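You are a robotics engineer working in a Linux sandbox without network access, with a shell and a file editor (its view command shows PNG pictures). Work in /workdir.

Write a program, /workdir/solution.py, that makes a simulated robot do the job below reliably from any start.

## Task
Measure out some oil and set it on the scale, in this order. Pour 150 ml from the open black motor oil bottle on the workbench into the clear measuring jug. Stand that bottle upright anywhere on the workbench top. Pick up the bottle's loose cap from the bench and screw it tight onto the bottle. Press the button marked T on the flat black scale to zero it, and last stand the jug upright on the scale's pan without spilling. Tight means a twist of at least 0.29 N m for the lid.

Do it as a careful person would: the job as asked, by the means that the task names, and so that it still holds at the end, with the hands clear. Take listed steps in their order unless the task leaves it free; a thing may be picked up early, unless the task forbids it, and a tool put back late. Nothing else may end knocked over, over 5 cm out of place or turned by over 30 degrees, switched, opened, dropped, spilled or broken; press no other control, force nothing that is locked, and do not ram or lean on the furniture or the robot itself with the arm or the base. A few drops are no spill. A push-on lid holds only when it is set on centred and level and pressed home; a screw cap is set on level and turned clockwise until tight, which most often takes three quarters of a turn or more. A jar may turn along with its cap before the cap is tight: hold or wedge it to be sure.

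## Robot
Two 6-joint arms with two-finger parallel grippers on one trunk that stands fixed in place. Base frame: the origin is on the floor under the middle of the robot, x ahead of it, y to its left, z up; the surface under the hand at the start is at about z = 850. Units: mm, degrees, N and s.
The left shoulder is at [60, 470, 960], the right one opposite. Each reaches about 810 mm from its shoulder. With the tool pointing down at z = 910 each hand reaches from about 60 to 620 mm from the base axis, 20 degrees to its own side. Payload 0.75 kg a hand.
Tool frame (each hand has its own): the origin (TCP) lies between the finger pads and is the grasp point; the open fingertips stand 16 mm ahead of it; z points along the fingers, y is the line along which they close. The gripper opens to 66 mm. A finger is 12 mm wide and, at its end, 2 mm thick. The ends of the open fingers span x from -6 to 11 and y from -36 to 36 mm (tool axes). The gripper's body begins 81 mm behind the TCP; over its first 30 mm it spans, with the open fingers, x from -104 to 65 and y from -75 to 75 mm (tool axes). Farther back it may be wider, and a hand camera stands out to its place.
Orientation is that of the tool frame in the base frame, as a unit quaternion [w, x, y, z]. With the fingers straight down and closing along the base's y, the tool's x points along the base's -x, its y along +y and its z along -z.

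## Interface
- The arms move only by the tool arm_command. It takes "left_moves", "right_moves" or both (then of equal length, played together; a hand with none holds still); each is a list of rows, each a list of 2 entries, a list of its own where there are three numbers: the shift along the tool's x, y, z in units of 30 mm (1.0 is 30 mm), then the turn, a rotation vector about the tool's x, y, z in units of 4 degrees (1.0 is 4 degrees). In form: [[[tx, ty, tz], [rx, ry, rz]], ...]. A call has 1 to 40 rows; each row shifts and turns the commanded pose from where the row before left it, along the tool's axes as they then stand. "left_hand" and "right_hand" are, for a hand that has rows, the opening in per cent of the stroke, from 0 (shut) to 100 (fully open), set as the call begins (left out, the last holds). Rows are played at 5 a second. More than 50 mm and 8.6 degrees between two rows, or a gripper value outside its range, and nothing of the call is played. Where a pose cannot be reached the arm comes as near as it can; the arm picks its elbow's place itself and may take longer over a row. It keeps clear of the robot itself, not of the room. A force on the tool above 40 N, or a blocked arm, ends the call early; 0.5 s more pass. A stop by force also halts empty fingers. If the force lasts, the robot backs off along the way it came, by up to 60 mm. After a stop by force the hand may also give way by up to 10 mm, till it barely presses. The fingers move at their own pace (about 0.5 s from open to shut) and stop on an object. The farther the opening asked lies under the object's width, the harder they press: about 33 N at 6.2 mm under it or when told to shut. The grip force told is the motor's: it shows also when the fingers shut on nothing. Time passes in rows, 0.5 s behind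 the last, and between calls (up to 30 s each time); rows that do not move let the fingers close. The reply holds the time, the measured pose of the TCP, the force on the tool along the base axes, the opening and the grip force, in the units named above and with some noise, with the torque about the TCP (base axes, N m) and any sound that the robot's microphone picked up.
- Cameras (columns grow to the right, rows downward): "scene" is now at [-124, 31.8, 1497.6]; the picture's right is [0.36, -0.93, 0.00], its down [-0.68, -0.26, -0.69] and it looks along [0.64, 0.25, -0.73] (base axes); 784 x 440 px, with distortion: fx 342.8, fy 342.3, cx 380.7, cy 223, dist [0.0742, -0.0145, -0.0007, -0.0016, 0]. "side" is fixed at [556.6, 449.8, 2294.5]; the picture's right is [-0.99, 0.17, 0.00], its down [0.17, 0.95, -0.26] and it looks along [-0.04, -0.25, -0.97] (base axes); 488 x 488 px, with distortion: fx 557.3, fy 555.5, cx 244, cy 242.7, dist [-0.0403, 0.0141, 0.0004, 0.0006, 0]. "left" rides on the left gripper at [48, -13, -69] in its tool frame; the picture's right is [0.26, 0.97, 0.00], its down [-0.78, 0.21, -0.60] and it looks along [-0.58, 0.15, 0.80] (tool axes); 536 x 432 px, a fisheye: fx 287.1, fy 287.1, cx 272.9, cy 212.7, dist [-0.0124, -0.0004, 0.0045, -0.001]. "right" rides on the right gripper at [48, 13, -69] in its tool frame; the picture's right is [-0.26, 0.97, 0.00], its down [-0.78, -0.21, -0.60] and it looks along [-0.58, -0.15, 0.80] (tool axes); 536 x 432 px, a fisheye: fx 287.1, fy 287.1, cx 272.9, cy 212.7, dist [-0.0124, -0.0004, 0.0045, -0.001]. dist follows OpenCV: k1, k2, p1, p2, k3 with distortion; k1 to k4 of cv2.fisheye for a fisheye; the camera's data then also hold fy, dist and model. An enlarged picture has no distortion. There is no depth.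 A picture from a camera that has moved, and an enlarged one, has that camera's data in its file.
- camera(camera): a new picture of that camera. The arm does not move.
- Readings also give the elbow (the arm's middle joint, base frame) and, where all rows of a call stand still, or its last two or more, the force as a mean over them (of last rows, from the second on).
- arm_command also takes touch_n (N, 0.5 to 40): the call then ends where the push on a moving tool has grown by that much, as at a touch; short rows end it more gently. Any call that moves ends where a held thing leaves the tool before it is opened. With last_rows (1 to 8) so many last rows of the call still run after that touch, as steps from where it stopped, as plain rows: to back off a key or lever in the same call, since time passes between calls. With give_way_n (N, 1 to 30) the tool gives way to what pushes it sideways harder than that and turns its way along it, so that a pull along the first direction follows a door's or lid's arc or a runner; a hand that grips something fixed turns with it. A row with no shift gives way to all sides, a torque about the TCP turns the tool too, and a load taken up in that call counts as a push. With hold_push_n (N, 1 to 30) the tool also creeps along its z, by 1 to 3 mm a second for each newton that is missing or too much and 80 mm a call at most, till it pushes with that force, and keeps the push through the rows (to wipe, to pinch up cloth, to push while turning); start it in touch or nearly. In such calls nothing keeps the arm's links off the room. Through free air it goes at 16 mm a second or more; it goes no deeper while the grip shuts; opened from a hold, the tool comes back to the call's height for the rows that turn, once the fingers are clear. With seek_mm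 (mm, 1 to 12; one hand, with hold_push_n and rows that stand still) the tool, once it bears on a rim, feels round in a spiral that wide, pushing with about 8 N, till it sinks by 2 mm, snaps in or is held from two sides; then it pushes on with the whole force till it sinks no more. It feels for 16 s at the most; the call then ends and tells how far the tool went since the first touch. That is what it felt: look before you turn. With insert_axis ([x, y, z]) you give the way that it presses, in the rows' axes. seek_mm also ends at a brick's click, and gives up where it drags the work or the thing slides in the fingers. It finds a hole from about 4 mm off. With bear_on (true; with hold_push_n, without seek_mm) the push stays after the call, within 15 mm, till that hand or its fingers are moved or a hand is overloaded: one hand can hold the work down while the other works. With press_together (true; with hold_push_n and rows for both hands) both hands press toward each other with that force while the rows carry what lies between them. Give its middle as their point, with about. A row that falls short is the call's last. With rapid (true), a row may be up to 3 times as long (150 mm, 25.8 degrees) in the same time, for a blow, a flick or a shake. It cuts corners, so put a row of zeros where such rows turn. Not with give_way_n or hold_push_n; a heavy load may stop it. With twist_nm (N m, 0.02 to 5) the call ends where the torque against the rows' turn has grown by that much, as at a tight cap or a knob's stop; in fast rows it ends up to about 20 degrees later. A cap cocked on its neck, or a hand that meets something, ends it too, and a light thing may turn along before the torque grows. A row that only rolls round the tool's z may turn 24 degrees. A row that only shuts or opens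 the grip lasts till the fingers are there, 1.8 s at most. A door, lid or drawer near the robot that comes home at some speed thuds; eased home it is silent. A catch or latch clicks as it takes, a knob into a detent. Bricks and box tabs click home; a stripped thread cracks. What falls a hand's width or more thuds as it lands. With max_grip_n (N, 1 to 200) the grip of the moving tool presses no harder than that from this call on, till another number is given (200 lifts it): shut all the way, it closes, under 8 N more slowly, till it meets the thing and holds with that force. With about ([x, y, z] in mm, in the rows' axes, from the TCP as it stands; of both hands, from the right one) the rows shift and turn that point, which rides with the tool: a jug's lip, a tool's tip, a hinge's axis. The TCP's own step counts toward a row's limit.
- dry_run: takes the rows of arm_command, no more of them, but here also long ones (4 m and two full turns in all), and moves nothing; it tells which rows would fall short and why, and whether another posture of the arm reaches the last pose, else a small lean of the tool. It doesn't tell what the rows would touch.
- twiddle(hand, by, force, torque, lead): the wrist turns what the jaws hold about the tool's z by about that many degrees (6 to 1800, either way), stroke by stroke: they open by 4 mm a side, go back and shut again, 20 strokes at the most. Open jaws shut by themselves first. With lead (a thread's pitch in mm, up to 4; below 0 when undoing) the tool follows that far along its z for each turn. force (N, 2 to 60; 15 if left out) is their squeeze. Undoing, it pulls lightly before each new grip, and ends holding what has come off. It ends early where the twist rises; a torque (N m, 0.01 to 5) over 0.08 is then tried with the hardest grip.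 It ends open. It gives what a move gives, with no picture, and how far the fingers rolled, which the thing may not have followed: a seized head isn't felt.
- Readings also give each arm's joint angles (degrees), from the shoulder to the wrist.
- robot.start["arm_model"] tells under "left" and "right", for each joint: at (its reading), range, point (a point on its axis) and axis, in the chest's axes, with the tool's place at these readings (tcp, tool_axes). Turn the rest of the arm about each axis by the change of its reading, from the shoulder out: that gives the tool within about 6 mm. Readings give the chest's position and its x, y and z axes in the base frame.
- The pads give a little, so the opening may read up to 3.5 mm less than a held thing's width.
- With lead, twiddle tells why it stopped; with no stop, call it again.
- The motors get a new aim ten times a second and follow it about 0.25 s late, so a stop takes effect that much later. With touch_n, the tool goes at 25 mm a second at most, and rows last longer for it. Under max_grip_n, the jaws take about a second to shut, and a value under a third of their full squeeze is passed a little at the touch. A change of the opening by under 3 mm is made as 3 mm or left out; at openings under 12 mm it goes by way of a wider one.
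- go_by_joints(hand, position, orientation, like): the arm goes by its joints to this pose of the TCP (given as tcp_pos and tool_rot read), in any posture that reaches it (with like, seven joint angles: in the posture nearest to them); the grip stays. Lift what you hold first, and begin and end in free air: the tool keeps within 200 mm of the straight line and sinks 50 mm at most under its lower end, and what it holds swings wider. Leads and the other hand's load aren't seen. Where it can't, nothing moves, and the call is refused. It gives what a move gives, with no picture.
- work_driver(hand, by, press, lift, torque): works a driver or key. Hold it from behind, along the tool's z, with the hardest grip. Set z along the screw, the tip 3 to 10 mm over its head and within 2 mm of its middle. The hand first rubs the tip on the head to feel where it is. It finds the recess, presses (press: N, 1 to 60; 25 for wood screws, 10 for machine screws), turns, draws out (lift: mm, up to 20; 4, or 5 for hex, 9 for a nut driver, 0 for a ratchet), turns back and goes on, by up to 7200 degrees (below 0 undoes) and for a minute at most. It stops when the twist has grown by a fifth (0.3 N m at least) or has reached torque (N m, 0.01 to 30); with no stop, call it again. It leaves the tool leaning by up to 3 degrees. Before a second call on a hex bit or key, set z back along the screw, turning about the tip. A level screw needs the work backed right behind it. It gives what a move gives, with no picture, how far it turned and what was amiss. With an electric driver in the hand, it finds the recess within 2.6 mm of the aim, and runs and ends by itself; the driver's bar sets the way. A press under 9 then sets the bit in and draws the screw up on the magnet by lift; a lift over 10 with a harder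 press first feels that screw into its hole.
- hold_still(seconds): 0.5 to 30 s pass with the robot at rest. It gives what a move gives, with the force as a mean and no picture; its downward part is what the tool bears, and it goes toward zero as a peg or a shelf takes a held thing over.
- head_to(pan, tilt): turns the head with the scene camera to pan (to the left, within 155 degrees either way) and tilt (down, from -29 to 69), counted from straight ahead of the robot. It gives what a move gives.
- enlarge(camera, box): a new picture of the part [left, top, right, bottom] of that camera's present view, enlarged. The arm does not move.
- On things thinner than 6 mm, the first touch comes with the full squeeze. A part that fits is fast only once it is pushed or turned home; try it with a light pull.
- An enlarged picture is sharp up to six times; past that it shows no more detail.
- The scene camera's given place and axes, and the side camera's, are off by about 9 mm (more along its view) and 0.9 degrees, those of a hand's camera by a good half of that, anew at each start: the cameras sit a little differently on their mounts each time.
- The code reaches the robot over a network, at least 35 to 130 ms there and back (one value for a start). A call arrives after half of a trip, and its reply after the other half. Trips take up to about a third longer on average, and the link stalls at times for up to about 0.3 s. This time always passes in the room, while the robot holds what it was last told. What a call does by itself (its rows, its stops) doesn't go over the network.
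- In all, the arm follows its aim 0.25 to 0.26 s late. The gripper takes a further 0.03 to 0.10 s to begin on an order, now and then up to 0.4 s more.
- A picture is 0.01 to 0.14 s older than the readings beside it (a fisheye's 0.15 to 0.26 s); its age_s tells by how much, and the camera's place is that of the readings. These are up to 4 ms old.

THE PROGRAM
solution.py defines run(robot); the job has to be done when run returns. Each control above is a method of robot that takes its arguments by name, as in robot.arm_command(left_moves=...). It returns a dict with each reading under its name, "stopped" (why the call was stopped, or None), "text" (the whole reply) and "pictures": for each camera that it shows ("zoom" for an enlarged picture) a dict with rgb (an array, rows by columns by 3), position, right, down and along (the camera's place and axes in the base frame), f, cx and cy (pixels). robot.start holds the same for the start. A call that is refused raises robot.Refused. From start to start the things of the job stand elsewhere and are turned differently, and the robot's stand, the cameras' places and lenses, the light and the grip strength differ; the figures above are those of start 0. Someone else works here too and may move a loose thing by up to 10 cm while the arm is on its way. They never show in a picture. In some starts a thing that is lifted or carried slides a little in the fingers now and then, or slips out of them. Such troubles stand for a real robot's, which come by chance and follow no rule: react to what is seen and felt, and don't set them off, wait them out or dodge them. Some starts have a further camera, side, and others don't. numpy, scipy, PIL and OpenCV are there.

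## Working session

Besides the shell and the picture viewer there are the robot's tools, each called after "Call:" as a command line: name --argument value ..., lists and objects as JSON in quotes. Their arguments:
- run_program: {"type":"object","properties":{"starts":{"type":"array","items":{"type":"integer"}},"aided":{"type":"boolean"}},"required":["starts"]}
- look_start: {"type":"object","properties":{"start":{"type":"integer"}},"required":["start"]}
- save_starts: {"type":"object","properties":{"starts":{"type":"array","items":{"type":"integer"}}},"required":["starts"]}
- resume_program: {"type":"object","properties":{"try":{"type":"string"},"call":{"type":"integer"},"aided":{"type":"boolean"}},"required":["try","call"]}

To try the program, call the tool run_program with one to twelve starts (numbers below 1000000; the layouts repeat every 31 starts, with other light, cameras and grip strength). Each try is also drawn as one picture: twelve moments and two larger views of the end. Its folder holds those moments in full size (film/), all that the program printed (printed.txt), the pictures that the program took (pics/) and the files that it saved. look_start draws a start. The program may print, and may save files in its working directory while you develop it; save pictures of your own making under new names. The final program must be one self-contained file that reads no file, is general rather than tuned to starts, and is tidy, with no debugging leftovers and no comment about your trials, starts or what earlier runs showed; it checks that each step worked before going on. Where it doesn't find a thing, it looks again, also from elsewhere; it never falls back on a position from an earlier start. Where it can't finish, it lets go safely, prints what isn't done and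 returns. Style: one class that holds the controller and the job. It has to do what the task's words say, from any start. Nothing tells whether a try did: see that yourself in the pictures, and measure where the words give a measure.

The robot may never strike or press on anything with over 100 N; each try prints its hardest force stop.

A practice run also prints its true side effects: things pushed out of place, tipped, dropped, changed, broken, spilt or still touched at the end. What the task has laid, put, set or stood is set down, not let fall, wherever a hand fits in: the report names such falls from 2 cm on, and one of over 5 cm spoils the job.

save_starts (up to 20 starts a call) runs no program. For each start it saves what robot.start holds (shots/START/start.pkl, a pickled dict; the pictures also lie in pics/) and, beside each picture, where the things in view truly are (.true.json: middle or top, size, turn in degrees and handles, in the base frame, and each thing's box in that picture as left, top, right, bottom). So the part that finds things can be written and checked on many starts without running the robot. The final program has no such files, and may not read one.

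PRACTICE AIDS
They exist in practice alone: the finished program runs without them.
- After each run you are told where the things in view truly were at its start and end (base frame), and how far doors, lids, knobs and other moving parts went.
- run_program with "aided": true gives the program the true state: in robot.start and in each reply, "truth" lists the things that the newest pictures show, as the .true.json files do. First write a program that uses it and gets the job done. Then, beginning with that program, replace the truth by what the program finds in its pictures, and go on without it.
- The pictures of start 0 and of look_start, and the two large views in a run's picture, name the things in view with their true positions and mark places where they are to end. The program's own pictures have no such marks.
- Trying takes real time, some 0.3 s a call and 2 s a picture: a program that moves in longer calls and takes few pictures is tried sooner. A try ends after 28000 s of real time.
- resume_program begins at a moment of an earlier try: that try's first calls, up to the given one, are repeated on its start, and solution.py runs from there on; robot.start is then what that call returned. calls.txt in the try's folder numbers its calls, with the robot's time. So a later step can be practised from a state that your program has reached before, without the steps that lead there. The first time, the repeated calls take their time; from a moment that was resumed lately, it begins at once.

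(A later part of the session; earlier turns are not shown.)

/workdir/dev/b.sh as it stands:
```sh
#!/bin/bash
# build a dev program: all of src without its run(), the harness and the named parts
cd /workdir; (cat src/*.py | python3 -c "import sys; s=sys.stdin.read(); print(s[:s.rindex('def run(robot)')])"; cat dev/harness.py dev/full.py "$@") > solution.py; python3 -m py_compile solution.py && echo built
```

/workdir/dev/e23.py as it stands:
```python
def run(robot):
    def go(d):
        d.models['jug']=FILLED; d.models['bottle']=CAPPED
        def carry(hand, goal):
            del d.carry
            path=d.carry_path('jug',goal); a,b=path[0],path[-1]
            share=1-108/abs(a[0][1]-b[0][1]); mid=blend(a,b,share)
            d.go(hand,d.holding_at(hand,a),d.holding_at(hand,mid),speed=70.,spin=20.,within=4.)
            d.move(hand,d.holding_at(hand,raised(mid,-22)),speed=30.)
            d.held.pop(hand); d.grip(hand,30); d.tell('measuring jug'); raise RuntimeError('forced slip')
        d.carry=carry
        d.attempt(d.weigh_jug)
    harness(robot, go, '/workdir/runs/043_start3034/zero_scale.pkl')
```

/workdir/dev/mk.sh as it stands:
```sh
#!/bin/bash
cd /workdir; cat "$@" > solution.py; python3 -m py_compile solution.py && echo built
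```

Call:
resume_program --try "043_start3034" --call 404 --aided true

```text
start 3034: the program ran to its end; ended at 595 s after 83 calls; force stops 0; side effects: none; picture: runs/047_start3034/film.png
truly, at the start (base frame, mm): motor oil bottle middle [468.0, 497.0, 961.0], turned 46.0 degrees; measuring jug middle [325.0, 128.0, 922.0], turned -70.0 degrees; parts scale tare button middle [314.0, -145.0, 869.0], slid to -0.0 (shut 0.0, open 2.0); parts scale pan top [418.0, -90.0, 868.0], turned -90.0 degrees; lid middle [350.0, 270.0, 861.0], turned -90.0 degrees; vice jaw middle [270.0, 660.0, 920.0], slid to 0.0 (shut 0.0, open 80.0); plastic tag middle [581.0, -319.0, 851.0], turned -90.0 degrees; terminal clamp bolt middle [631.0, -438.0, 861.0], turned to -0.0 degrees (shut 0.0, open 720.0); battery terminal clamp middle [632.0, -458.0, 859.0], turned -98.0 degrees; red box flap middle [627.0, -440.0, 851.0], turned -90.0 degrees
truly, at the end (base frame, mm): motor oil bottle middle [327.0, 99.0, 961.0], turned -95.0 degrees; measuring jug middle [432.0, -96.0, 940.0], turned -22.0 degrees; workbench top top [780.0, -220.0, 850.0], turned -90.0 degrees; parts scale tare button middle [314.0, -145.0, 869.0], slid to -0.0 (shut 0.0, open 2.0); parts scale pan top [418.0, -90.0, 868.0], turned -90.0 degrees; vice jaw middle [270.0, 660.0, 920.0], slid to 0.0 (shut 0.0, open 80.0); vice screw bar middle [195.0, 660.0, 896.0], turned to 0.0 degrees (shut 0.0, open 200.0)
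truly, parts that move: parts scale tare button slides from 0 (shut) to 2 (open) mm: -0 at the start, -0 to 2 on the way, -0 at the end; vice jaw slides from 0 (shut) to 80 (open) mm: 0 at the start, 0 to 0 on the way, 0 at the end; terminal clamp bolt turns from 0 (shut) to 720 (open) degrees: -0 at the start, -0 to -0 on the way, -0 at the end; vice screw bar turns from 0 (shut) to 200 (open) degrees: 0 at the start, 0 to 0 on the way, 0 at the end; black card end turns from 0 (shut) to 150 (open) degrees: 0 at the start, 0 to 0 on the way, 0 at the end; purple battery pack release button slides from 0 (shut) to 3 (open) mm: -0 at the start, -0 to -0 on the way, -0 at the end; black card end turns from 0 (shut) to 150 (open) degrees: 0 at the start, 0 to 0 on the way, 0 at the end; black card end turns from 0 (shut) to 150 (open) degrees: 0 at the start, 0 to 0 on the way, 0 at the end
```

```bash
cd /workdir && grep -E "TRUTH|Mishap|  > |part|TEXT|END" runs/047_start3034/out.txt | cut -c1-170; sed 's/OFF/65/' dev/e23.tpl > dev/e23.py; dev/b.sh dev/e23.py
```

```text
   > find scale [395.3 -90.3 850. ] -0.1
   > find jug [450.7  78.1 850. ] -58.8
   > look_down_at jug [450.8  78.2 850. ] -58.8
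   ~ part [4, 1.5, 4] n=6 [ 503.4   90.4 1005.2] 1.30
   ~ part [4, 1.5, 4] n=42 [ 503.4   90.4 1005.2] 1.30
   > check_held jug at [448.9  72.9 878.4] tilt 1.0 tcp-in-thing [ 15.7  53.6 128.1] slid 1 o=5.0
TRUTH {'name': 'measuring jug', 'centre': [449.0, 24.0, 936.0], 'yaw': -57.0, 'tilt': 15, 'foot_top_z': [838.0, 1033.0], 'handles': [[492.0, -40.0, 961.0]]}
Mishap: forced slip.
   > find scale [395.2 -88.7 850. ] 0.2
   ~ part [8, 8, 1] n=72 [435.9  15.9 861.4] 1.36
   ~ part [8, 8, 1] n=72 [554.6 -56.9 860.4] 0.53
   > find jug [435.9  15.9 861.4] 83.7
   > look_down_at jug [435.9  15.7 861.5] 83.6
   ~ part [4, 1.5, 4] n=6 [ 492.3   57.4 1012.6] 1.21
   ~ part [4, 1.5, 4] n=42 [ 492.3   57.4 1012.6] 1.21
   > check_held jug at [436.3  10.9 892.9] tilt 16.5 tcp-in-thing [ 17.  -53.4 128.4] slid 1 o=6.2
   ~ part [4, 1.5, 4] n=6 [ 449.6  -48.7 1025.1] 1.02
   ~ part [4, 1.5, 4] n=42 [ 449.6  -48.7 1025.1] 1.02
   > check_held jug at [411.4 -89.1 896.5] tilt 0.9 tcp-in-thing [ 14.3 -54.2 132. ] slid 5 o=6.0
   > find jug [412.  -90.2 868. ] 120.9
=== END weigh_jug True {'mot': ([327.0, 99.0, 961.0], -95.0, 0), 'mea': ([432.0, -96.0, 940.0], -22.0, 0), 'par': ([400.0, -90.0, 859.0], -90.0, 0), 'lid': ([327.0, 99.0,
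built
```

Call:
resume_program --try "043_start3034" --call 404 --aided true

```text
start 3034: the program ran to its end; ended at 607 s after 86 calls; force stops 0; side effects: none; picture: runs/048_start3034/film.png
truly, at the start (base frame, mm): motor oil bottle middle [468.0, 497.0, 961.0], turned 46.0 degrees; measuring jug middle [325.0, 128.0, 922.0], turned -70.0 degrees; parts scale tare button middle [314.0, -145.0, 869.0], slid to -0.0 (shut 0.0, open 2.0); parts scale pan top [418.0, -90.0, 868.0], turned -90.0 degrees; lid middle [350.0, 270.0, 861.0], turned -90.0 degrees; vice jaw middle [270.0, 660.0, 920.0], slid to 0.0 (shut 0.0, open 80.0); plastic tag middle [581.0, -319.0, 851.0], turned -90.0 degrees; terminal clamp bolt middle [631.0, -438.0, 861.0], turned to -0.0 degrees (shut 0.0, open 720.0); battery terminal clamp middle [632.0, -458.0, 859.0], turned -98.0 degrees; red box flap middle [627.0, -440.0, 851.0], turned -90.0 degrees
truly, at the end (base frame, mm): motor oil bottle middle [327.0, 99.0, 961.0], turned -95.0 degrees; measuring jug middle [432.0, -97.0, 940.0], turned -41.0 degrees; parts scale tare button middle [314.0, -145.0, 869.0], slid to -0.0 (shut 0.0, open 2.0); parts scale pan top [418.0, -90.0, 868.0], turned -90.0 degrees; vice jaw middle [270.0, 660.0, 920.0], slid to 0.0 (shut 0.0, open 80.0); vice screw bar middle [195.0, 660.0, 896.0], turned to 0.0 degrees (shut 0.0, open 200.0)
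truly, parts that move: parts scale tare button slides from 0 (shut) to 2 (open) mm: -0 at the start, -0 to -0 on the way, -0 at the end; vice jaw slides from 0 (shut) to 80 (open) mm: 0 at the start, 0 to 0 on the way, 0 at the end; terminal clamp bolt turns from 0 (shut) to 720 (open) degrees: -0 at the start, -0 to -0 on the way, -0 at the end; vice screw bar turns from 0 (shut) to 200 (open) degrees: 0 at the start, 0 to 0 on the way, 0 at the end; spare purple pack release button slides from 0 (shut) to 3 (open) mm: -0 at the start, -0 to -0 on the way, -0 at the end; purple battery pack release button slides from 0 (shut) to 3 (open) mm: -0 at the start, -0 to -0 on the way, -0 at the end; black card end turns from 0 (shut) to 150 (open) degrees: 0 at the start, 0 to 0 on the way, 0 at the end
```

```bash
cd /workdir && dev/mk.sh src/*.py && grep -E "TRUTH|Mishap|  > |part|TEXT|END" runs/048_start3034/out.txt | cut -c1-170; diff solution.py final_042.py
```

```text
built
   > find scale [395.3 -90.3 850. ] -0.1
   > find jug [450.7  78.3 850. ] -59.0
   > look_down_at jug [450.8  78.3 850. ] -59.0
   ~ part [4, 1.5, 4] n=6 [ 504.4   90.4 1006.2] 1.24
   ~ part [4, 1.5, 4] n=42 [ 504.4   90.4 1006.2] 1.24
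   > check_held jug at [449.   72.8 879.3] tilt 1.4 tcp-in-thing [ 14.8  53.5 130.1] slid 2 o=5.0
TRUTH {'name': 'measuring jug', 'centre': [449.0, -33.0, 940.0], 'yaw': -42.0, 'tilt': 0, 'foot_top_z': [868.0, 1013.0], 'handles': [[509.0, -86.0, 948.0]]}
Mishap: forced slip.
   > find scale [395.3 -88.2 850. ] -0.0
   ~ part [8, 8, 1] n=72 [432.1 -24.1 867.7] 1.32
   ~ part [8, 8, 1] n=72 [540.9 -15.5 868.2] 0.51
   ~ part [8, 8, 1] n=72 [546.  -52.1 867.6] 0.61
   > find jug [432.1 -24.1 867.7] 116.6
   > look_down_at jug [433.2 -22.  867.7] 115.7
   ~ part [4, 1.5, 4] n=6 [ 377.6  -15.  1019.4] 1.12
   ~ part [4, 1.5, 4] n=42 [ 377.6  -15.  1019.4] 1.12
   > check_held jug at [432.2 -21.9 895.8] tilt 0.3 tcp-in-thing [ 28.8  46.9 124.5] slid 1 o=2.8
   ~ part [4, 1.5, 4] n=6 [ 359.1  -80.2 1022.3] 1.19
   ~ part [4, 1.5, 4] n=42 [ 359.1  -80.2 1022.3] 1.19
   > check_held jug at [414.7 -88.1 898.3] tilt 0.6 tcp-in-thing [ 28.4  47.3 124.6] slid 1 o=2.8
   ~ part [8, 8, 1] n=72 [414.2 -87.7 867.8] 1.44
   ~ part [8, 8, 1] n=72 [322.7 -52.7 868.3] 0.61
   > find jug [414.2 -87.7 867.8] -41.4
=== END weigh_jug True {'mot': ([327.0, 99.0, 961.0], -95.0, 0), 'mea': ([432.0, -97.0, 940.0], -41.0, 0), 'par': ([400.0, -90.0, 859.0], -90.0, 0), 'lid': ([327.0, 99.0,
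1203,1217c1203
<         fits = [locate(self.models[name], self.zoom_on(name, guess), guess) for guess in guesses]
<         return [self.rest_on_scale(*entry) for entry in fits] if name == "jug" else fits
< 
<     def rest_on_scale(self, pose, fit):
<         """A jug that is seen close to the scale may stand on it or lean on its side instead."""
<         scale = self.things.get("scale")
<         if scale is None or solid_distance(scale, SOLIDS["scale"][0], pose[0][None])[0] > 65:
<             return pose, fit
<         cam = self.zoom_on("jug", pose, 20)
<         hinge = np.cross(UP, scale[1][:, 1]) * np.sign(local(scale, pose[0])[1])
<         guesses = [(meet_level(cam["p"], pose[0] - cam["p"], BENCH_Z + z),
<                     turn(tilt * hinge) @ turn([0, 0, yaw]))
<                    for z, tilt in ((PAN_Z, 0), (10, 12), (15, 18)) for yaw in range(0, 360, 15)]
<         other = fit_outline(cam, self.models["jug"], guesses, [8, 8, 1, 3, 3, 6], (9, 6, 4, 2, 1.2))
<         return other if other[1] > fit + 0.15 else (pose, fit)
---
>         return [locate(self.models[name], self.zoom_on(name, guess), guess) for guess in guesses]
2067c2053
<     def attempt(self, step, tries=8):
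---
>     def attempt(self, step, tries=5):
```

```bash
cd /workdir && cp solution.py /tmp/sol_before.py && dev/mk.sh src/*.py; cmp solution.py /tmp/sol_before.py && echo same; diff final_042.py solution.py; wc solution.py
```

```text
built
same
1203c1203,1217
<         return [locate(self.models[name], self.zoom_on(name, guess), guess) for guess in guesses]
---
>         fits = [locate(self.models[name], self.zoom_on(name, guess), guess) for guess in guesses]
>         return [self.rest_on_scale(*entry) for entry in fits] if name == "jug" else fits
> 
>     def rest_on_scale(self, pose, fit):
>         """A jug that is seen close to the scale may stand on it or lean on its side instead."""
>         scale = self.things.get("scale")
>         if scale is None or solid_distance(scale, SOLIDS["scale"][0], pose[0][None])[0] > 65:
>             return pose, fit
>         cam = self.zoom_on("jug", pose, 20)
>         hinge = np.cross(UP, scale[1][:, 1]) * np.sign(local(scale, pose[0])[1])
>         guesses = [(meet_level(cam["p"], pose[0] - cam["p"], BENCH_Z + z),
>                     turn(tilt * hinge) @ turn([0, 0, yaw]))
>                    for z, tilt in ((PAN_Z, 0), (10, 12), (15, 18)) for yaw in range(0, 360, 15)]
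>         other = fit_outline(cam, self.models["jug"], guesses, [8, 8, 1, 3, 3, 6], (9, 6, 4, 2, 1.2))
>         return other if other[1] > fit + 0.15 else (pose, fit)
2053c2067
<     def attempt(self, step, tries=5):
---
>     def attempt(self, step, tries=8):
 2094 11774 99836 solution.py
```

Call:
run_program --starts '[200003,211580,223157,234734,246311,257888,269465,281042,292619,304196,315773,327350]'

```text
start 200003: the program ran to its end; ended at 525 s after 427 calls; force stops 0; side effects: none; picture: runs/049_start200003/film.png
truly, at the start (base frame, mm): motor oil bottle middle [485.0, 337.0, 961.0], turned -137.0 degrees; measuring jug middle [333.0, 105.0, 922.0], turned 0.0 degrees; parts scale tare button middle [314.0, -145.0, 869.0], slid to -0.0 (shut 0.0, open 2.0); parts scale pan top [418.0, -90.0, 868.0], turned -90.0 degrees; lid middle [350.0, 270.0, 861.0], turned -90.0 degrees; plastic tag middle [581.0, -319.0, 851.0], turned -90.0 degrees; terminal clamp bolt middle [631.0, -438.0, 861.0], turned to -0.0 degrees (shut 0.0, open 720.0); battery terminal clamp middle [632.0, -458.0, 859.0], turned -98.0 degrees; red box flap middle [627.0, -440.0, 851.0], turned -90.0 degrees
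truly, at the end (base frame, mm): motor oil bottle middle [352.0, 174.0, 961.0], turned -126.0 degrees; measuring jug middle [430.0, -77.0, 940.0], turned 42.0 degrees; workbench top top [780.0, -220.0, 850.0], turned -90.0 degrees; parts scale tare button middle [314.0, -145.0, 869.0], slid to -0.0 (shut 0.0, open 2.0); parts scale pan top [418.0, -90.0, 868.0], turned -90.0 degrees; vice jaw middle [270.0, 660.0, 920.0], slid to 0.0 (shut 0.0, open 80.0); vice screw bar middle [195.0, 660.0, 896.0], turned to 0.0 degrees (shut 0.0, open 200.0); spare purple pack release button middle [603.0, -702.0, 892.0], slid to -0.0 (shut 0.0, open 3.0)
truly, parts that move: parts scale tare button slides from 0 (shut) to 2 (open) mm: -0 at the start, -0 to 2 on the way, -0 at the end; terminal clamp bolt turns from 0 (shut) to 720 (open) degrees: -0 at the start, -0 to -0 on the way, -0 at the end; vice jaw slides from 0 (shut) to 80 (open) mm: 0 at the start, 0 to 0 on the way, 0 at the end; vice screw bar turns from 0 (shut) to 200 (open) degrees: 0 at the start, 0 to 0 on the way, 0 at the end; black card end turns from 0 (shut) to 150 (open) degrees: 0 at the start, 0 to 0 on the way, 0 at the end; purple battery pack release button slides from 0 (shut) to 3 (open) mm: -0 at the start, -0 to -0 on the way, -0 at the end; black card end turns from 0 (shut) to 150 (open) degrees: 0 at the start, 0 to 0 on the way, 0 at the end; black card end turns from 0 (shut) to 150 (open) degrees: 0 at the start, 0 to 0 on the way, 0 at the end
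Poured about 153 ml.
The job is done.

start 211580: the program ran to its end; ended at 494 s after 407 calls; force stops 0; side effects: none; picture: runs/049_start211580/film.png
truly, at the start (base frame, mm): motor oil bottle middle [497.0, 470.0, 961.0], turned 161.0 degrees; measuring jug middle [466.0, 172.0, 922.0], turned -1.0 degrees; parts scale tare button middle [314.0, -145.0, 869.0], slid to -0.0 (shut 0.0, open 2.0); parts scale pan top [418.0, -90.0, 868.0], turned -90.0 degrees; lid middle [350.0, 270.0, 861.0], turned -90.0 degrees; plastic tag middle [581.0, -319.0, 851.0], turned -90.0 degrees; terminal clamp bolt middle [631.0, -438.0, 861.0], turned to -0.0 degrees (shut 0.0, open 720.0); battery terminal clamp middle [632.0, -458.0, 859.0], turned -98.0 degrees; red box flap middle [627.0, -440.0, 851.0], turned -90.0 degrees
truly, at the end (base frame, mm): motor oil bottle middle [324.0, 101.0, 961.0], turned 94.0 degrees; measuring jug middle [431.0, -87.0, 940.0], turned 21.0 degrees; workbench top top [780.0, -220.0, 850.0], turned -90.0 degrees; parts scale tare button middle [314.0, -145.0, 869.0], slid to -0.0 (shut 0.0, open 2.0); parts scale pan top [418.0, -90.0, 868.0], turned -90.0 degrees; vice jaw middle [270.0, 660.0, 920.0], slid to 0.0 (shut 0.0, open 80.0); vice screw bar middle [195.0, 660.0, 896.0], turned to 0.0 degrees (shut 0.0, open 200.0)
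truly, parts that move: parts scale tare button slides from 0 (shut) to 2 (open) mm: -0 at the start, -0 to 2 on the way, -0 at the end; terminal clamp bolt turns from 0 (shut) to 720 (open) degrees: -0 at the start, -0 to -0 on the way, -0 at the end; vice jaw slides from 0 (shut) to 80 (open) mm: 0 at the start, 0 to 0 on the way, 0 at the end; vice screw bar turns from 0 (shut) to 200 (open) degrees: 0 at the start, 0 to 0 on the way, 0 at the end; black card end turns from 0 (shut) to 150 (open) degrees: 0 at the start, 0 to 0 on the way, 0 at the end; purple battery pack release button slides from 0 (shut) to 3 (open) mm: -0 at the start, -0 to -0 on the way, -0 at the end; black card end turns from 0 (shut) to 150 (open) degrees: 0 at the start, 0 to 0 on the way, 0 at the end; black card end turns from 0 (shut) to 150 (open) degrees: 0 at the start, 0 to 0 on the way, 0 at the end
Poured about 149 ml.
The job is done.

start 223157: the program ran to its end; ended at 486 s after 393 calls; force stops 0; side effects: none; picture: runs/049_start223157/film.png
truly, at the start (base frame, mm): motor oil bottle middle [445.0, 293.0, 961.0], turned -165.0 degrees; measuring jug middle [440.0, -67.0, 922.0], turned 177.0 degrees; parts scale tare button middle [414.0, -345.0, 869.0], slid to -0.0 (shut 0.0, open 2.0); parts scale pan top [518.0, -290.0, 868.0], turned -90.0 degrees; lid middle [450.0, 70.0, 861.0], turned -90.0 degrees; parts scale middle [500.0, -290.0, 859.0], turned -90.0 degrees; vice jaw middle [370.0, 460.0, 920.0], slid to 0.0 (shut 0.0, open 80.0); vice screw bar middle [295.0, 460.0, 896.0], turned to 0.0 degrees (shut 0.0, open 200.0)
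truly, at the end (base frame, mm): motor oil bottle middle [448.0, 204.0, 961.0], turned -141.0 degrees; measuring jug middle [507.0, -278.0, 940.0], turned 153.0 degrees; workbench top top [880.0, -420.0, 850.0], turned -90.0 degrees; parts scale tare button middle [414.0, -345.0, 869.0], slid to -0.0 (shut 0.0, open 2.0); parts scale pan top [518.0, -290.0, 868.0], turned -90.0 degrees; vice jaw middle [370.0, 460.0, 920.0], slid to 0.0 (shut 0.0, open 80.0); vice screw bar middle [295.0, 460.0, 896.0], turned to 0.0 degrees (shut 0.0, open 200.0)
truly, parts that move: parts scale tare button slides from 0 (shut) to 2 (open) mm: -0 at the start, -0 to 2 on the way, -0 at the end; vice jaw slides from 0 (shut) to 80 (open) mm: 0 at the start, 0 to 0 on the way, 0 at the end; vice screw bar turns from 0 (shut) to 200 (open) degrees: 0 at the start, 0 to 0 on the way, 0 at the end; black card end turns from 0 (shut) to 150 (open) degrees: 0 at the start, 0 to 0 on the way, 0 at the end; purple battery pack release button slides from 0 (shut) to 3 (open) mm: -0 at the start, -0 to -0 on the way, -0 at the end; terminal clamp bolt turns from 0 (shut) to 720 (open) degrees: -0 at the start, -0 to -0 on the way, -0 at the end; round cream release button slides from 0 (shut) to 4 (open) mm: -0 at the start, -0 to -0 on the way, -0 at the end; black card end turns from 0 (shut) to 150 (open) degrees: 0 at the start, 0 to 0 on the way, 0 at the end
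Poured about 146 ml.
Mishap: the bottle slipped from the hand.
The job is done.

start 234734: the program ran to its end; ended at 475 s after 379 calls; force stops 0; side effects: none; picture: runs/049_start234734/film.png
truly, at the start (base frame, mm): motor oil bottle middle [444.0, 449.0, 961.0], turned -121.0 degrees; measuring jug middle [386.0, 110.0, 922.0], turned 81.0 degrees; workbench top top [780.0, -220.0, 850.0], turned -90.0 degrees; parts scale tare button middle [314.0, -145.0, 869.0], slid to -0.0 (shut 0.0, open 2.0); parts scale pan top [418.0, -90.0, 868.0], turned -90.0 degrees; lid middle [350.0, 270.0, 861.0], turned -90.0 degrees; plastic tag middle [581.0, -319.0, 851.0], turned -90.0 degrees; terminal clamp bolt middle [631.0, -438.0, 861.0], turned to -0.0 degrees (shut 0.0, open 720.0); battery terminal clamp middle [632.0, -458.0, 859.0], turned -98.0 degrees; red box flap middle [627.0, -440.0, 851.0], turned -90.0 degrees
truly, at the end (base frame, mm): motor oil bottle middle [343.0, 235.0, 961.0], turned -138.0 degrees; measuring jug middle [423.0, -72.0, 940.0], turned 71.0 degrees; workbench top top [780.0, -220.0, 850.0], turned -90.0 degrees; parts scale tare button middle [314.0, -145.0, 869.0], slid to -0.0 (shut 0.0, open 2.0); parts scale pan top [418.0, -90.0, 868.0], turned -90.0 degrees; vice jaw middle [270.0, 660.0, 920.0], slid to 0.0 (shut 0.0, open 80.0); vice screw bar middle [195.0, 660.0, 896.0], turned to 0.0 degrees (shut 0.0, open 200.0); lid middle [343.0, 235.0, 1066.0], turned 127.0 degrees; spare purple pack release button middle [603.0, -702.0, 892.0], slid to -0.0 (shut 0.0, open 3.0)
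truly, parts that move: parts scale tare button slides from 0 (shut) to 2 (open) mm: -0 at the start, -0 to 2 on the way, -0 at the end; terminal clamp bolt turns from 0 (shut) to 720 (open) degrees: -0 at the start, -0 to -0 on the way, -0 at the end; vice jaw slides from 0 (shut) to 80 (open) mm: 0 at the start, 0 to 0 on the way, 0 at the end; vice screw bar turns from 0 (shut) to 200 (open) degrees: 0 at the start, 0 to 0 on the way, 0 at the end; purple battery pack release button slides from 0 (shut) to 3 (open) mm: -0 at the start, -0 to -0 on the way, -0 at the end; black card end turns from 0 (shut) to 150 (open) degrees: 0 at the start, 0 to 0 on the way, 0 at the end; black card end turns from 0 (shut) to 150 (open) degrees: 0 at the start, 0 to 0 on the way, 0 at the end; black card end turns from 0 (shut) to 150 (open) degrees: 0 at the start, 0 to 0 on the way, 0 at the end
Poured about 150 ml.
The job is done.

start 246311: the program ran to its end; ended at 528 s after 444 calls; force stops 0; side effects: none; picture: runs/049_start246311/film.png
truly, at the start (base frame, mm): motor oil bottle middle [410.0, 492.0, 961.0], turned -141.0 degrees; measuring jug middle [322.0, 157.0, 922.0], turned 155.0 degrees; parts scale tare button middle [264.0, -95.0, 869.0], slid to -0.0 (shut 0.0, open 2.0); parts scale pan top [368.0, -40.0, 868.0], turned -90.0 degrees; lid middle [300.0, 320.0, 861.0], turned -90.0 degrees; spare purple pack release button middle [553.0, -652.0, 892.0], slid to -0.0 (shut 0.0, open 3.0); battery terminal clamp middle [582.0, -408.0, 859.0], turned -98.0 degrees; terminal clamp bolt middle [581.0, -388.0, 861.0], turned to -0.0 degrees (shut 0.0, open 720.0); red box flap middle [577.0, -390.0, 851.0], turned -90.0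 degrees; round cream release button middle [624.0, -386.0, 900.0], slid to -0.0 (shut 0.0, open 4.0); plastic tag middle [531.0, -269.0, 851.0], turned -90.0 degrees
truly, at the end (base frame, mm): motor oil bottle middle [320.0, 142.0, 961.0], turned 67.0 degrees; measuring jug middle [356.0, -31.0, 940.0], turned 144.0 degrees; workbench top top [730.0, -170.0, 850.0], turned -90.0 degrees; parts scale tare button middle [264.0, -95.0, 869.0], slid to -0.0 (shut 0.0, open 2.0); parts scale pan top [368.0, -40.0, 868.0], turned -90.0 degrees; vice jaw middle [220.0, 710.0, 920.0], slid to 0.0 (shut 0.0, open 80.0); vice screw bar middle [145.0, 710.0, 896.0], turned to 0.0 degrees (shut 0.0, open 200.0); spare purple pack release button middle [553.0, -652.0, 892.0], slid to -0.0 (shut 0.0, open 3.0); spare cover bolt middle [530.0, 590.0, 863.0], turned -90.0 degrees
truly, parts that move: parts scale tare button slides from 0 (shut) to 2 (open) mm: -0 at the start, -0 to 2 on the way, -0 at the end; spare purple pack release button slides from 0 (shut) to 3 (open) mm: -0 at the start, -0 to -0 on the way, -0 at the end; terminal clamp bolt turns from 0 (shut) to 720 (open) degrees: -0 at the start, -0 to -0 on the way, -0 at the end; round cream release button slides from 0 (shut) to 4 (open) mm: -0 at the start, -0 to -0 on the way, -0 at the end; vice jaw slides from 0 (shut) to 80 (open) mm: 0 at the start, 0 to 0 on the way, 0 at the end; vice screw bar turns from 0 (shut) to 200 (open) degrees: 0 at the start, 0 to 0 on the way, 0 at the end; purple battery pack release button slides from 0 (shut) to 3 (open) mm: -0 at the start, -0 to -0 on the way, -0 at the end; black card end turns from 0 (shut) to 150 (open) degrees: 0 at the start, 0 to 0 on the way,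 0 at the end
Poured about 149 ml.
The job is done.

start 257888: the program ran to its end; ended at 471 s after 393 calls; force stops 0; side effects: none; picture: runs/049_start257888/film.png
truly, at the start (base frame, mm): motor oil bottle middle [432.0, 358.0, 961.0], turned -47.0 degrees; measuring jug middle [456.0, 3.0, 922.0], turned 29.0 degrees; parts scale tare button middle [414.0, -245.0, 869.0], slid to -0.0 (shut 0.0, open 2.0); parts scale pan top [518.0, -190.0, 868.0], turned -90.0 degrees; lid middle [450.0, 170.0, 861.0], turned -90.0 degrees
truly, at the end (base frame, mm): motor oil bottle middle [444.0, 211.0, 961.0], turned -133.0 degrees; measuring jug middle [539.0, -185.0, 940.0], turned 20.0 degrees; workbench top top [880.0, -320.0, 850.0], turned -90.0 degrees; parts scale tare button middle [414.0, -245.0, 869.0], slid to -0.0 (shut 0.0, open 2.0); parts scale pan top [518.0, -190.0, 868.0], turned -90.0 degrees; vice jaw middle [370.0, 560.0, 920.0], slid to 0.0 (shut 0.0, open 80.0); vice screw bar middle [295.0, 560.0, 896.0], turned to 0.0 degrees (shut 0.0, open 200.0)
truly, parts that move: parts scale tare button slides from 0 (shut) to 2 (open) mm: -0 at the start, -0 to 2 on the way, -0 at the end; vice jaw slides from 0 (shut) to 80 (open) mm: 0 at the start, 0 to 0 on the way, 0 at the end; vice screw bar turns from 0 (shut) to 200 (open) degrees: 0 at the start, 0 to 0 on the way, 0 at the end; purple battery pack release button slides from 0 (shut) to 3 (open) mm: -0 at the start, -0 to -0 on the way, -0 at the end; black card end turns from 0 (shut) to 150 (open) degrees: 0 at the start, 0 to 0 on the way, 0 at the end; terminal clamp bolt turns from 0 (shut) to 720 (open) degrees: -0 at the start, -0 to -0 on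 the way, -0 at the end; round cream release button slides from 0 (shut) to 4 (open) mm: -0 at the start, -0 to -0 on the way, -0 at the end; black card end turns from 0 (shut) to 150 (open) degrees: 0 at the start, 0 to 0 on the way, 0 at the end
Poured about 149 ml.
The job is done.

start 269465: the program ran to its end; ended at 1136 s after 1275 calls; force stops 3, the hardest at 40 N; side effects: spilled 350 ml or g; something was spilt; picture: runs/049_start269465/film.png
truly, at the start (base frame, mm): motor oil bottle middle [437.0, 499.0, 961.0], turned 116.0 degrees; measuring jug middle [366.0, 196.0, 922.0], turned 5.0 degrees; parts scale tare button middle [264.0, -95.0, 869.0], slid to -0.0 (shut 0.0, open 2.0); parts scale pan top [368.0, -40.0, 868.0], turned -90.0 degrees; lid middle [300.0, 320.0, 861.0], turned -90.0 degrees; spare purple pack release button middle [553.0, -652.0, 892.0], slid to -0.0 (shut 0.0, open 3.0); battery terminal clamp middle [582.0, -408.0, 859.0], turned -98.0 degrees; terminal clamp bolt middle [581.0, -388.0, 861.0], turned to -0.0 degrees (shut 0.0, open 720.0); red box flap middle [577.0, -390.0, 851.0], turned -90.0 degrees; round cream release button middle [624.0, -386.0, 900.0], slid to -0.0 (shut 0.0, open 4.0); plastic tag middle [531.0, -269.0, 851.0], turned -90.0 degrees; spare purple pack middle [600.0, -645.0, 875.0], turned -82.0 degrees
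truly, at the end (base frame, mm): motor oil bottle middle [425.0, 301.0, 961.0], turned 149.0 degrees; measuring jug middle [366.0, 196.0, 922.0], turned 5.0 degrees; workbench top top [730.0, -170.0, 850.0], turned -90.0 degrees; parts scale tare button middle [264.0, -95.0, 869.0], slid to -0.0 (shut 0.0, open 2.0); parts scale pan top [368.0, -40.0, 868.0], turned -90.0 degrees; vice jaw middle [220.0, 710.0, 920.0], slid to 0.0 (shut 0.0, open 80.0); vice screw bar middle [145.0, 710.0, 896.0], turned to 0.0 degrees (shut 0.0, open 200.0); spare purple pack release button middle [553.0, -652.0, 892.0], slid to -0.0 (shut 0.0, open 3.0); spare cover bolt middle [530.0, 590.0, 863.0], turned -90.0 degrees
truly, parts that move: parts scale tare button slides from 0 (shut) to 2 (open) mm: -0 at the start, -0 to -0 on the way, -0 at the end; spare purple pack release button slides from 0 (shut) to 3 (open) mm: -0 at the start, -0 to -0 on the way, -0 at the end; terminal clamp bolt turns from 0 (shut) to 720 (open) degrees: -0 at the start, -0 to -0 on the way, -0 at the end; round cream release button slides from 0 (shut) to 4 (open) mm: -0 at the start, -0 to -0 on the way, -0 at the end; vice jaw slides from 0 (shut) to 80 (open) mm: 0 at the start, 0 to 0 on the way, 0 at the end; vice screw bar turns from 0 (shut) to 200 (open) degrees: 0 at the start, 0 to 0 on the way, 0 at the end; purple battery pack release button slides from 0 (shut) to 3 (open) mm: -0 at the start, -0 to -0 on the way, -0 at the end; black card end turns from 0 (shut) to 150 (open) degrees: 0 at the start, 0 to 0 on the way, 0 at the end
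Mishap: the bottle holds too little oil.
Mishap: the bottle holds too little oil.
Mishap: the bottle holds too little oil.
Mishap: the bottle holds too little oil.
Mishap: the bottle holds too little oil.
Mishap: the bottle holds too little oil.
Mishap: the bottle holds too little oil.
Mishap: the bottle holds too little oil.
Not done: pour the oil, stand the bottle, screw the cap on, zero the scale, stand the jug on the pan.

start 281042: the program ran to its end; ended at 542 s after 428 calls; force stops 0; side effects: none; picture: runs/049_start281042/film.png
truly, at the start (base frame, mm): motor oil bottle middle [468.0, 497.0, 961.0], turned 46.0 degrees; measuring jug middle [325.0, 128.0, 922.0], turned -70.0 degrees; workbench top top [780.0, -220.0, 850.0], turned -90.0 degrees; parts scale tare button middle [314.0, -145.0, 869.0], slid to -0.0 (shut 0.0, open 2.0); parts scale pan top [418.0, -90.0, 868.0], turned -90.0 degrees; lid middle [350.0, 270.0, 861.0], turned -90.0 degrees; plastic tag middle [581.0, -319.0, 851.0], turned -90.0 degrees; terminal clamp bolt middle [631.0, -438.0, 861.0], turned to -0.0 degrees (shut 0.0, open 720.0); battery terminal clamp middle [632.0, -458.0, 859.0], turned -98.0 degrees; red box flap middle [627.0, -440.0, 851.0], turned -90.0 degrees
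truly, at the end (base frame, mm): motor oil bottle middle [332.0, 102.0, 961.0], turned -101.0 degrees; measuring jug middle [437.0, -100.0, 940.0], turned -30.0 degrees; workbench top top [780.0, -220.0, 850.0], turned -90.0 degrees; parts scale tare button middle [314.0, -145.0, 869.0], slid to -0.0 (shut 0.0, open 2.0); parts scale pan top [418.0, -90.0, 868.0], turned -90.0 degrees; vice jaw middle [270.0, 660.0, 920.0], slid to 0.0 (shut 0.0, open 80.0); vice screw bar middle [195.0, 660.0, 896.0], turned to 0.0 degrees (shut 0.0, open 200.0)
truly, parts that move: parts scale tare button slides from 0 (shut) to 2 (open) mm: -0 at the start, -0 to 2 on the way, -0 at the end; terminal clamp bolt turns from 0 (shut) to 720 (open) degrees: -0 at the start, -0 to -0 on the way, -0 at the end; vice jaw slides from 0 (shut) to 80 (open) mm: 0 at the start, 0 to 0 on the way, 0 at the end; vice screw bar turns from 0 (shut) to 200 (open) degrees: 0 at the start, 0 to 0 on the way, 0 at the end; black card end turns from 0 (shut) to 150 (open) degrees: 0 at the start, 0 to 0 on the way, 0 at the end; purple battery pack release button slides from 0 (shut) to 3 (open) mm: -0 at the start, -0 to -0 on the way, -0 at the end; black card end turns from 0 (shut) to 150 (open) degrees: 0 at the start, 0 to 0 on the way, 0 at the end; black card end turns from 0 (shut) to 150 (open) degrees: 0 at the start, 0 to 0 on the way, 0 at the end
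Poured about 150 ml.
The job is done.

start 292619: the program ran to its end; ended at 517 s after 420 calls; force stops 0; side effects: none; picture: runs/049_start292619/film.png
truly, at the start (base frame, mm): motor oil bottle middle [433.0, 515.0, 961.0], turned 65.0 degrees; measuring jug middle [385.0, 94.0, 922.0], turned 171.0 degrees; workbench top top [780.0, -220.0, 850.0], turned -90.0 degrees; parts scale tare button middle [314.0, -145.0, 869.0], slid to -0.0 (shut 0.0, open 2.0); parts scale pan top [418.0, -90.0, 868.0], turned -90.0 degrees; lid middle [350.0, 270.0, 861.0], turned -90.0 degrees; vice jaw middle [270.0, 660.0, 920.0], slid to 0.0 (shut 0.0, open 80.0); plastic tag middle [581.0, -319.0, 851.0], turned -90.0 degrees; terminal clamp bolt middle [631.0, -438.0, 861.0], turned to -0.0 degrees (shut 0.0, open 720.0); battery terminal clamp middle [632.0, -458.0, 859.0], turned -98.0 degrees; red box flap middle [627.0, -440.0, 851.0], turned -90.0 degrees
truly, at the end (base frame, mm): motor oil bottle middle [349.0, 192.0, 961.0], turned 38.0 degrees; measuring jug middle [415.0, -82.0, 940.0], turned 120.0 degrees; workbench top top [780.0, -220.0, 850.0], turned -90.0 degrees; parts scale tare button middle [314.0, -145.0, 869.0], slid to -0.0 (shut 0.0, open 2.0); parts scale pan top [418.0, -90.0, 868.0], turned -90.0 degrees; vice jaw middle [270.0, 660.0, 920.0], slid to 0.0 (shut 0.0, open 80.0); vice screw bar middle [195.0, 660.0, 896.0], turned to 0.0 degrees (shut 0.0, open 200.0); spare cover bolt middle [580.0, 540.0, 863.0], turned -90.0 degrees
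truly, parts that move: parts scale tare button slides from 0 (shut) to 2 (open) mm: -0 at the start, -0 to 2 on the way, -0 at the end; vice jaw slides from 0 (shut) to 80 (open) mm: 0 at the start, 0 to 0 on the way, 0 at the end; terminal clamp bolt turns from 0 (shut) to 720 (open) degrees: -0 at the start, -0 to -0 on the way, -0 at the end; vice screw bar turns from 0 (shut) to 200 (open) degrees: 0 at the start, 0 to 0 on the way, 0 at the end; purple battery pack release button slides from 0 (shut) to 3 (open) mm: -0 at the start, -0 to -0 on the way, -0 at the end; black card end turns from 0 (shut) to 150 (open) degrees: 0 at the start, 0 to 0 on the way, 0 at the end; black card end turns from 0 (shut) to 150 (open) degrees: 0 at the start, 0 to 0 on the way, 0 at the end; black card end turns from 0 (shut) to 150 (open) degrees: 0 at the start, 0 to 0 on the way, 0 at the end
Poured about 151 ml.
The job is done.

start 304196: the program ran to its end; ended at 596 s after 448 calls; force stops 0; side effects: none; picture: runs/049_start304196/film.png
truly, at the start (base frame, mm): motor oil bottle middle [454.0, 451.0, 961.0], turned -70.0 degrees; measuring jug middle [338.0, 67.0, 922.0], turned -142.0 degrees; parts scale tare button middle [314.0, -195.0, 869.0], slid to -0.0 (shut 0.0, open 2.0); parts scale pan top [418.0, -140.0, 868.0], turned -90.0 degrees; lid middle [350.0, 220.0, 861.0], turned -90.0 degrees; plastic tag middle [581.0, -369.0, 851.0], turned -90.0 degrees; terminal clamp bolt middle [631.0, -488.0, 861.0], turned to -0.0 degrees (shut 0.0, open 720.0); battery terminal clamp middle [632.0, -508.0, 859.0], turned -98.0 degrees; red box flap middle [627.0, -490.0, 851.0], turned -90.0 degrees
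truly, at the end (base frame, mm): motor oil bottle middle [326.0, 238.0, 961.0], turned -98.0 degrees; measuring jug middle [420.0, -147.0, 940.0], turned -140.0 degrees; workbench top top [780.0, -270.0, 850.0], turned -90.0 degrees; parts scale tare button middle [314.0, -195.0, 869.0], slid to -0.0 (shut 0.0, open 2.0); parts scale pan top [418.0, -140.0, 868.0], turned -90.0 degrees; vice jaw middle [270.0, 610.0, 920.0], slid to 0.0 (shut 0.0, open 80.0); vice screw bar middle [195.0, 610.0, 896.0], turned to 0.0 degrees (shut 0.0, open 200.0); lid middle [326.0, 238.0, 1066.0], turned -146.0 degrees
truly, parts that move: parts scale tare button slides from 0 (shut) to 2 (open) mm: -0 at the start, -0 to 2 on the way, -0 at the end; terminal clamp bolt turns from 0 (shut) to 720 (open) degrees: -0 at the start, -0 to -0 on the way, -0 at the end; vice jaw slides from 0 (shut) to 80 (open) mm: 0 at the start, 0 to 0 on the way, 0 at the end; vice screw bar turns from 0 (shut) to 200 (open) degrees: 0 at the start, 0 to 0 on the way, 0 at the end; purple battery pack release button slides from 0 (shut) to 3 (open) mm: -0 at the start, -0 to -0 on the way, -0 at the end; black card end turns from 0 (shut) to 150 (open) degrees: 0 at the start, 0 to 0 on the way, 0 at the end; round cream release button slides from 0 (shut) to 4 (open) mm: -0 at the start, -0 to -0 on the way, -0 at the end; black card end turns from 0 (shut) to 150 (open) degrees: 0 at the start, 0 to 0 on the way, 0 at the end
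Poured about 151 ml.
Mishap: the bottle slipped from the hand.
The job is done.

start 315773: the program ran to its end; ended at 518 s after 421 calls; force stops 0; side effects: none; picture: runs/049_start315773/film.png
truly, at the start (base frame, mm): motor oil bottle middle [503.0, 384.0, 961.0], turned 96.0 degrees; measuring jug middle [406.0, 109.0, 922.0], turned 159.0 degrees; parts scale tare button middle [314.0, -145.0, 869.0], slid to -0.0 (shut 0.0, open 2.0); parts scale pan top [418.0, -90.0, 868.0], turned -90.0 degrees; lid middle [350.0, 270.0, 861.0], turned -90.0 degrees; plastic tag middle [581.0, -319.0, 851.0], turned -90.0 degrees; terminal clamp bolt middle [631.0, -438.0, 861.0], turned to -0.0 degrees (shut 0.0, open 720.0); battery terminal clamp middle [632.0, -458.0, 859.0], turned -98.0 degrees; red box flap middle [627.0, -440.0, 851.0], turned -90.0 degrees
truly, at the end (base frame, mm): motor oil bottle middle [347.0, 196.0, 961.0], turned 39.0 degrees; measuring jug middle [404.0, -93.0, 940.0], turned -170.0 degrees; workbench top top [780.0, -220.0, 850.0], turned -90.0 degrees; parts scale tare button middle [314.0, -145.0, 869.0], slid to -0.0 (shut 0.0, open 2.0); parts scale pan top [418.0, -90.0, 868.0], turned -90.0 degrees; vice jaw middle [270.0, 660.0, 920.0], slid to 0.0 (shut 0.0, open 80.0); vice screw bar middle [195.0, 660.0, 896.0], turned to 0.0 degrees (shut 0.0, open 200.0)
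truly, parts that move: parts scale tare button slides from 0 (shut) to 2 (open) mm: -0 at the start, -0 to 2 on the way, -0 at the end; terminal clamp bolt turns from 0 (shut) to 720 (open) degrees: -0 at the start, -0 to -0 on the way, -0 at the end; vice jaw slides from 0 (shut) to 80 (open) mm: 0 at the start, 0 to 0 on the way, 0 at the end; vice screw bar turns from 0 (shut) to 200 (open) degrees: 0 at the start, 0 to 0 on the way, 0 at the end; purple battery pack release button slides from 0 (shut) to 3 (open) mm: -0 at the start, -0 to -0 on the way, -0 at the end; black card end turns from 0 (shut) to 150 (open) degrees: 0 at the start, 0 to 0 on the way, 0 at the end; black card end turns from 0 (shut) to 150 (open) degrees: 0 at the start, 0 to 0 on the way, 0 at the end; black card end turns from 0 (shut) to 150 (open) degrees: 0 at the start, 0 to 0 on the way, 0 at the end
Poured about 149 ml.
The job is done.

start 327350: the program ran to its end; ended at 501 s after 406 calls; force stops 0; side effects: none; picture: runs/049_start327350/film.png
truly, at the start (base frame, mm): motor oil bottle middle [431.0, 470.0, 961.0], turned -113.0 degrees; measuring jug middle [313.0, 164.0, 922.0], turned -13.0 degrees; workbench top top [730.0, -170.0, 850.0], turned -90.0 degrees; parts scale tare button middle [264.0, -95.0, 869.0], slid to -0.0 (shut 0.0, open 2.0); parts scale pan top [368.0, -40.0, 868.0], turned -90.0 degrees; lid middle [300.0, 320.0, 861.0], turned -90.0 degrees; spare purple pack release button middle [553.0, -652.0, 892.0], slid to -0.0 (shut 0.0, open 3.0); battery terminal clamp middle [582.0, -408.0, 859.0], turned -98.0 degrees; terminal clamp bolt middle [581.0, -388.0, 861.0], turned to -0.0 degrees (shut 0.0, open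 720.0); red box flap middle [577.0, -390.0, 851.0], turned -90.0 degrees; round cream release button middle [624.0, -386.0, 900.0], slid to -0.0 (shut 0.0, open 4.0); plastic tag middle [531.0, -269.0, 851.0], turned -90.0 degrees
truly, at the end (base frame, mm): motor oil bottle middle [272.0, 143.0, 961.0], turned -95.0 degrees; measuring jug middle [378.0, -53.0, 940.0], turned -64.0 degrees; workbench top top [730.0, -170.0, 850.0], turned -90.0 degrees; parts scale tare button middle [264.0, -95.0, 869.0], slid to -0.0 (shut 0.0, open 2.0); parts scale pan top [368.0, -40.0, 868.0], turned -90.0 degrees; vice jaw middle [220.0, 710.0, 920.0], slid to 0.0 (shut 0.0, open 80.0); vice screw bar middle [145.0, 710.0, 896.0], turned to 0.0 degrees (shut 0.0, open 200.0); spare purple pack release button middle [553.0, -652.0, 892.0], slid to -0.0 (shut 0.0, open 3.0); spare cover bolt middle [530.0, 590.0, 863.0], turned -90.0 degrees
truly, parts that move: parts scale tare button slides from 0 (shut) to 2 (open) mm: -0 at the start, -0 to 2 on the way, -0 at the end; spare purple pack release button slides from 0 (shut) to 3 (open) mm: -0 at the start, -0 to -0 on the way, -0 at the end; terminal clamp bolt turns from 0 (shut) to 720 (open) degrees: -0 at the start, -0 to -0 on the way, -0 at the end; round cream release button slides from 0 (shut) to 4 (open) mm: -0 at the start, -0 to -0 on the way, -0 at the end; vice jaw slides from 0 (shut) to 80 (open) mm: 0 at the start, 0 to 0 on the way, 0 at the end; vice screw bar turns from 0 (shut) to 200 (open) degrees: 0 at the start, 0 to 0 on the way, 0 at the end; purple battery pack release button slides from 0 (shut) to 3 (open) mm: -0 at the start, -0 to -0 on the way, -0 at the end; black card end turns from 0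 (shut) to 150 (open) degrees: 0 at the start, 0 to 0 on the way, 0 at the end
Poured about 150 ml.
The job is done.
```

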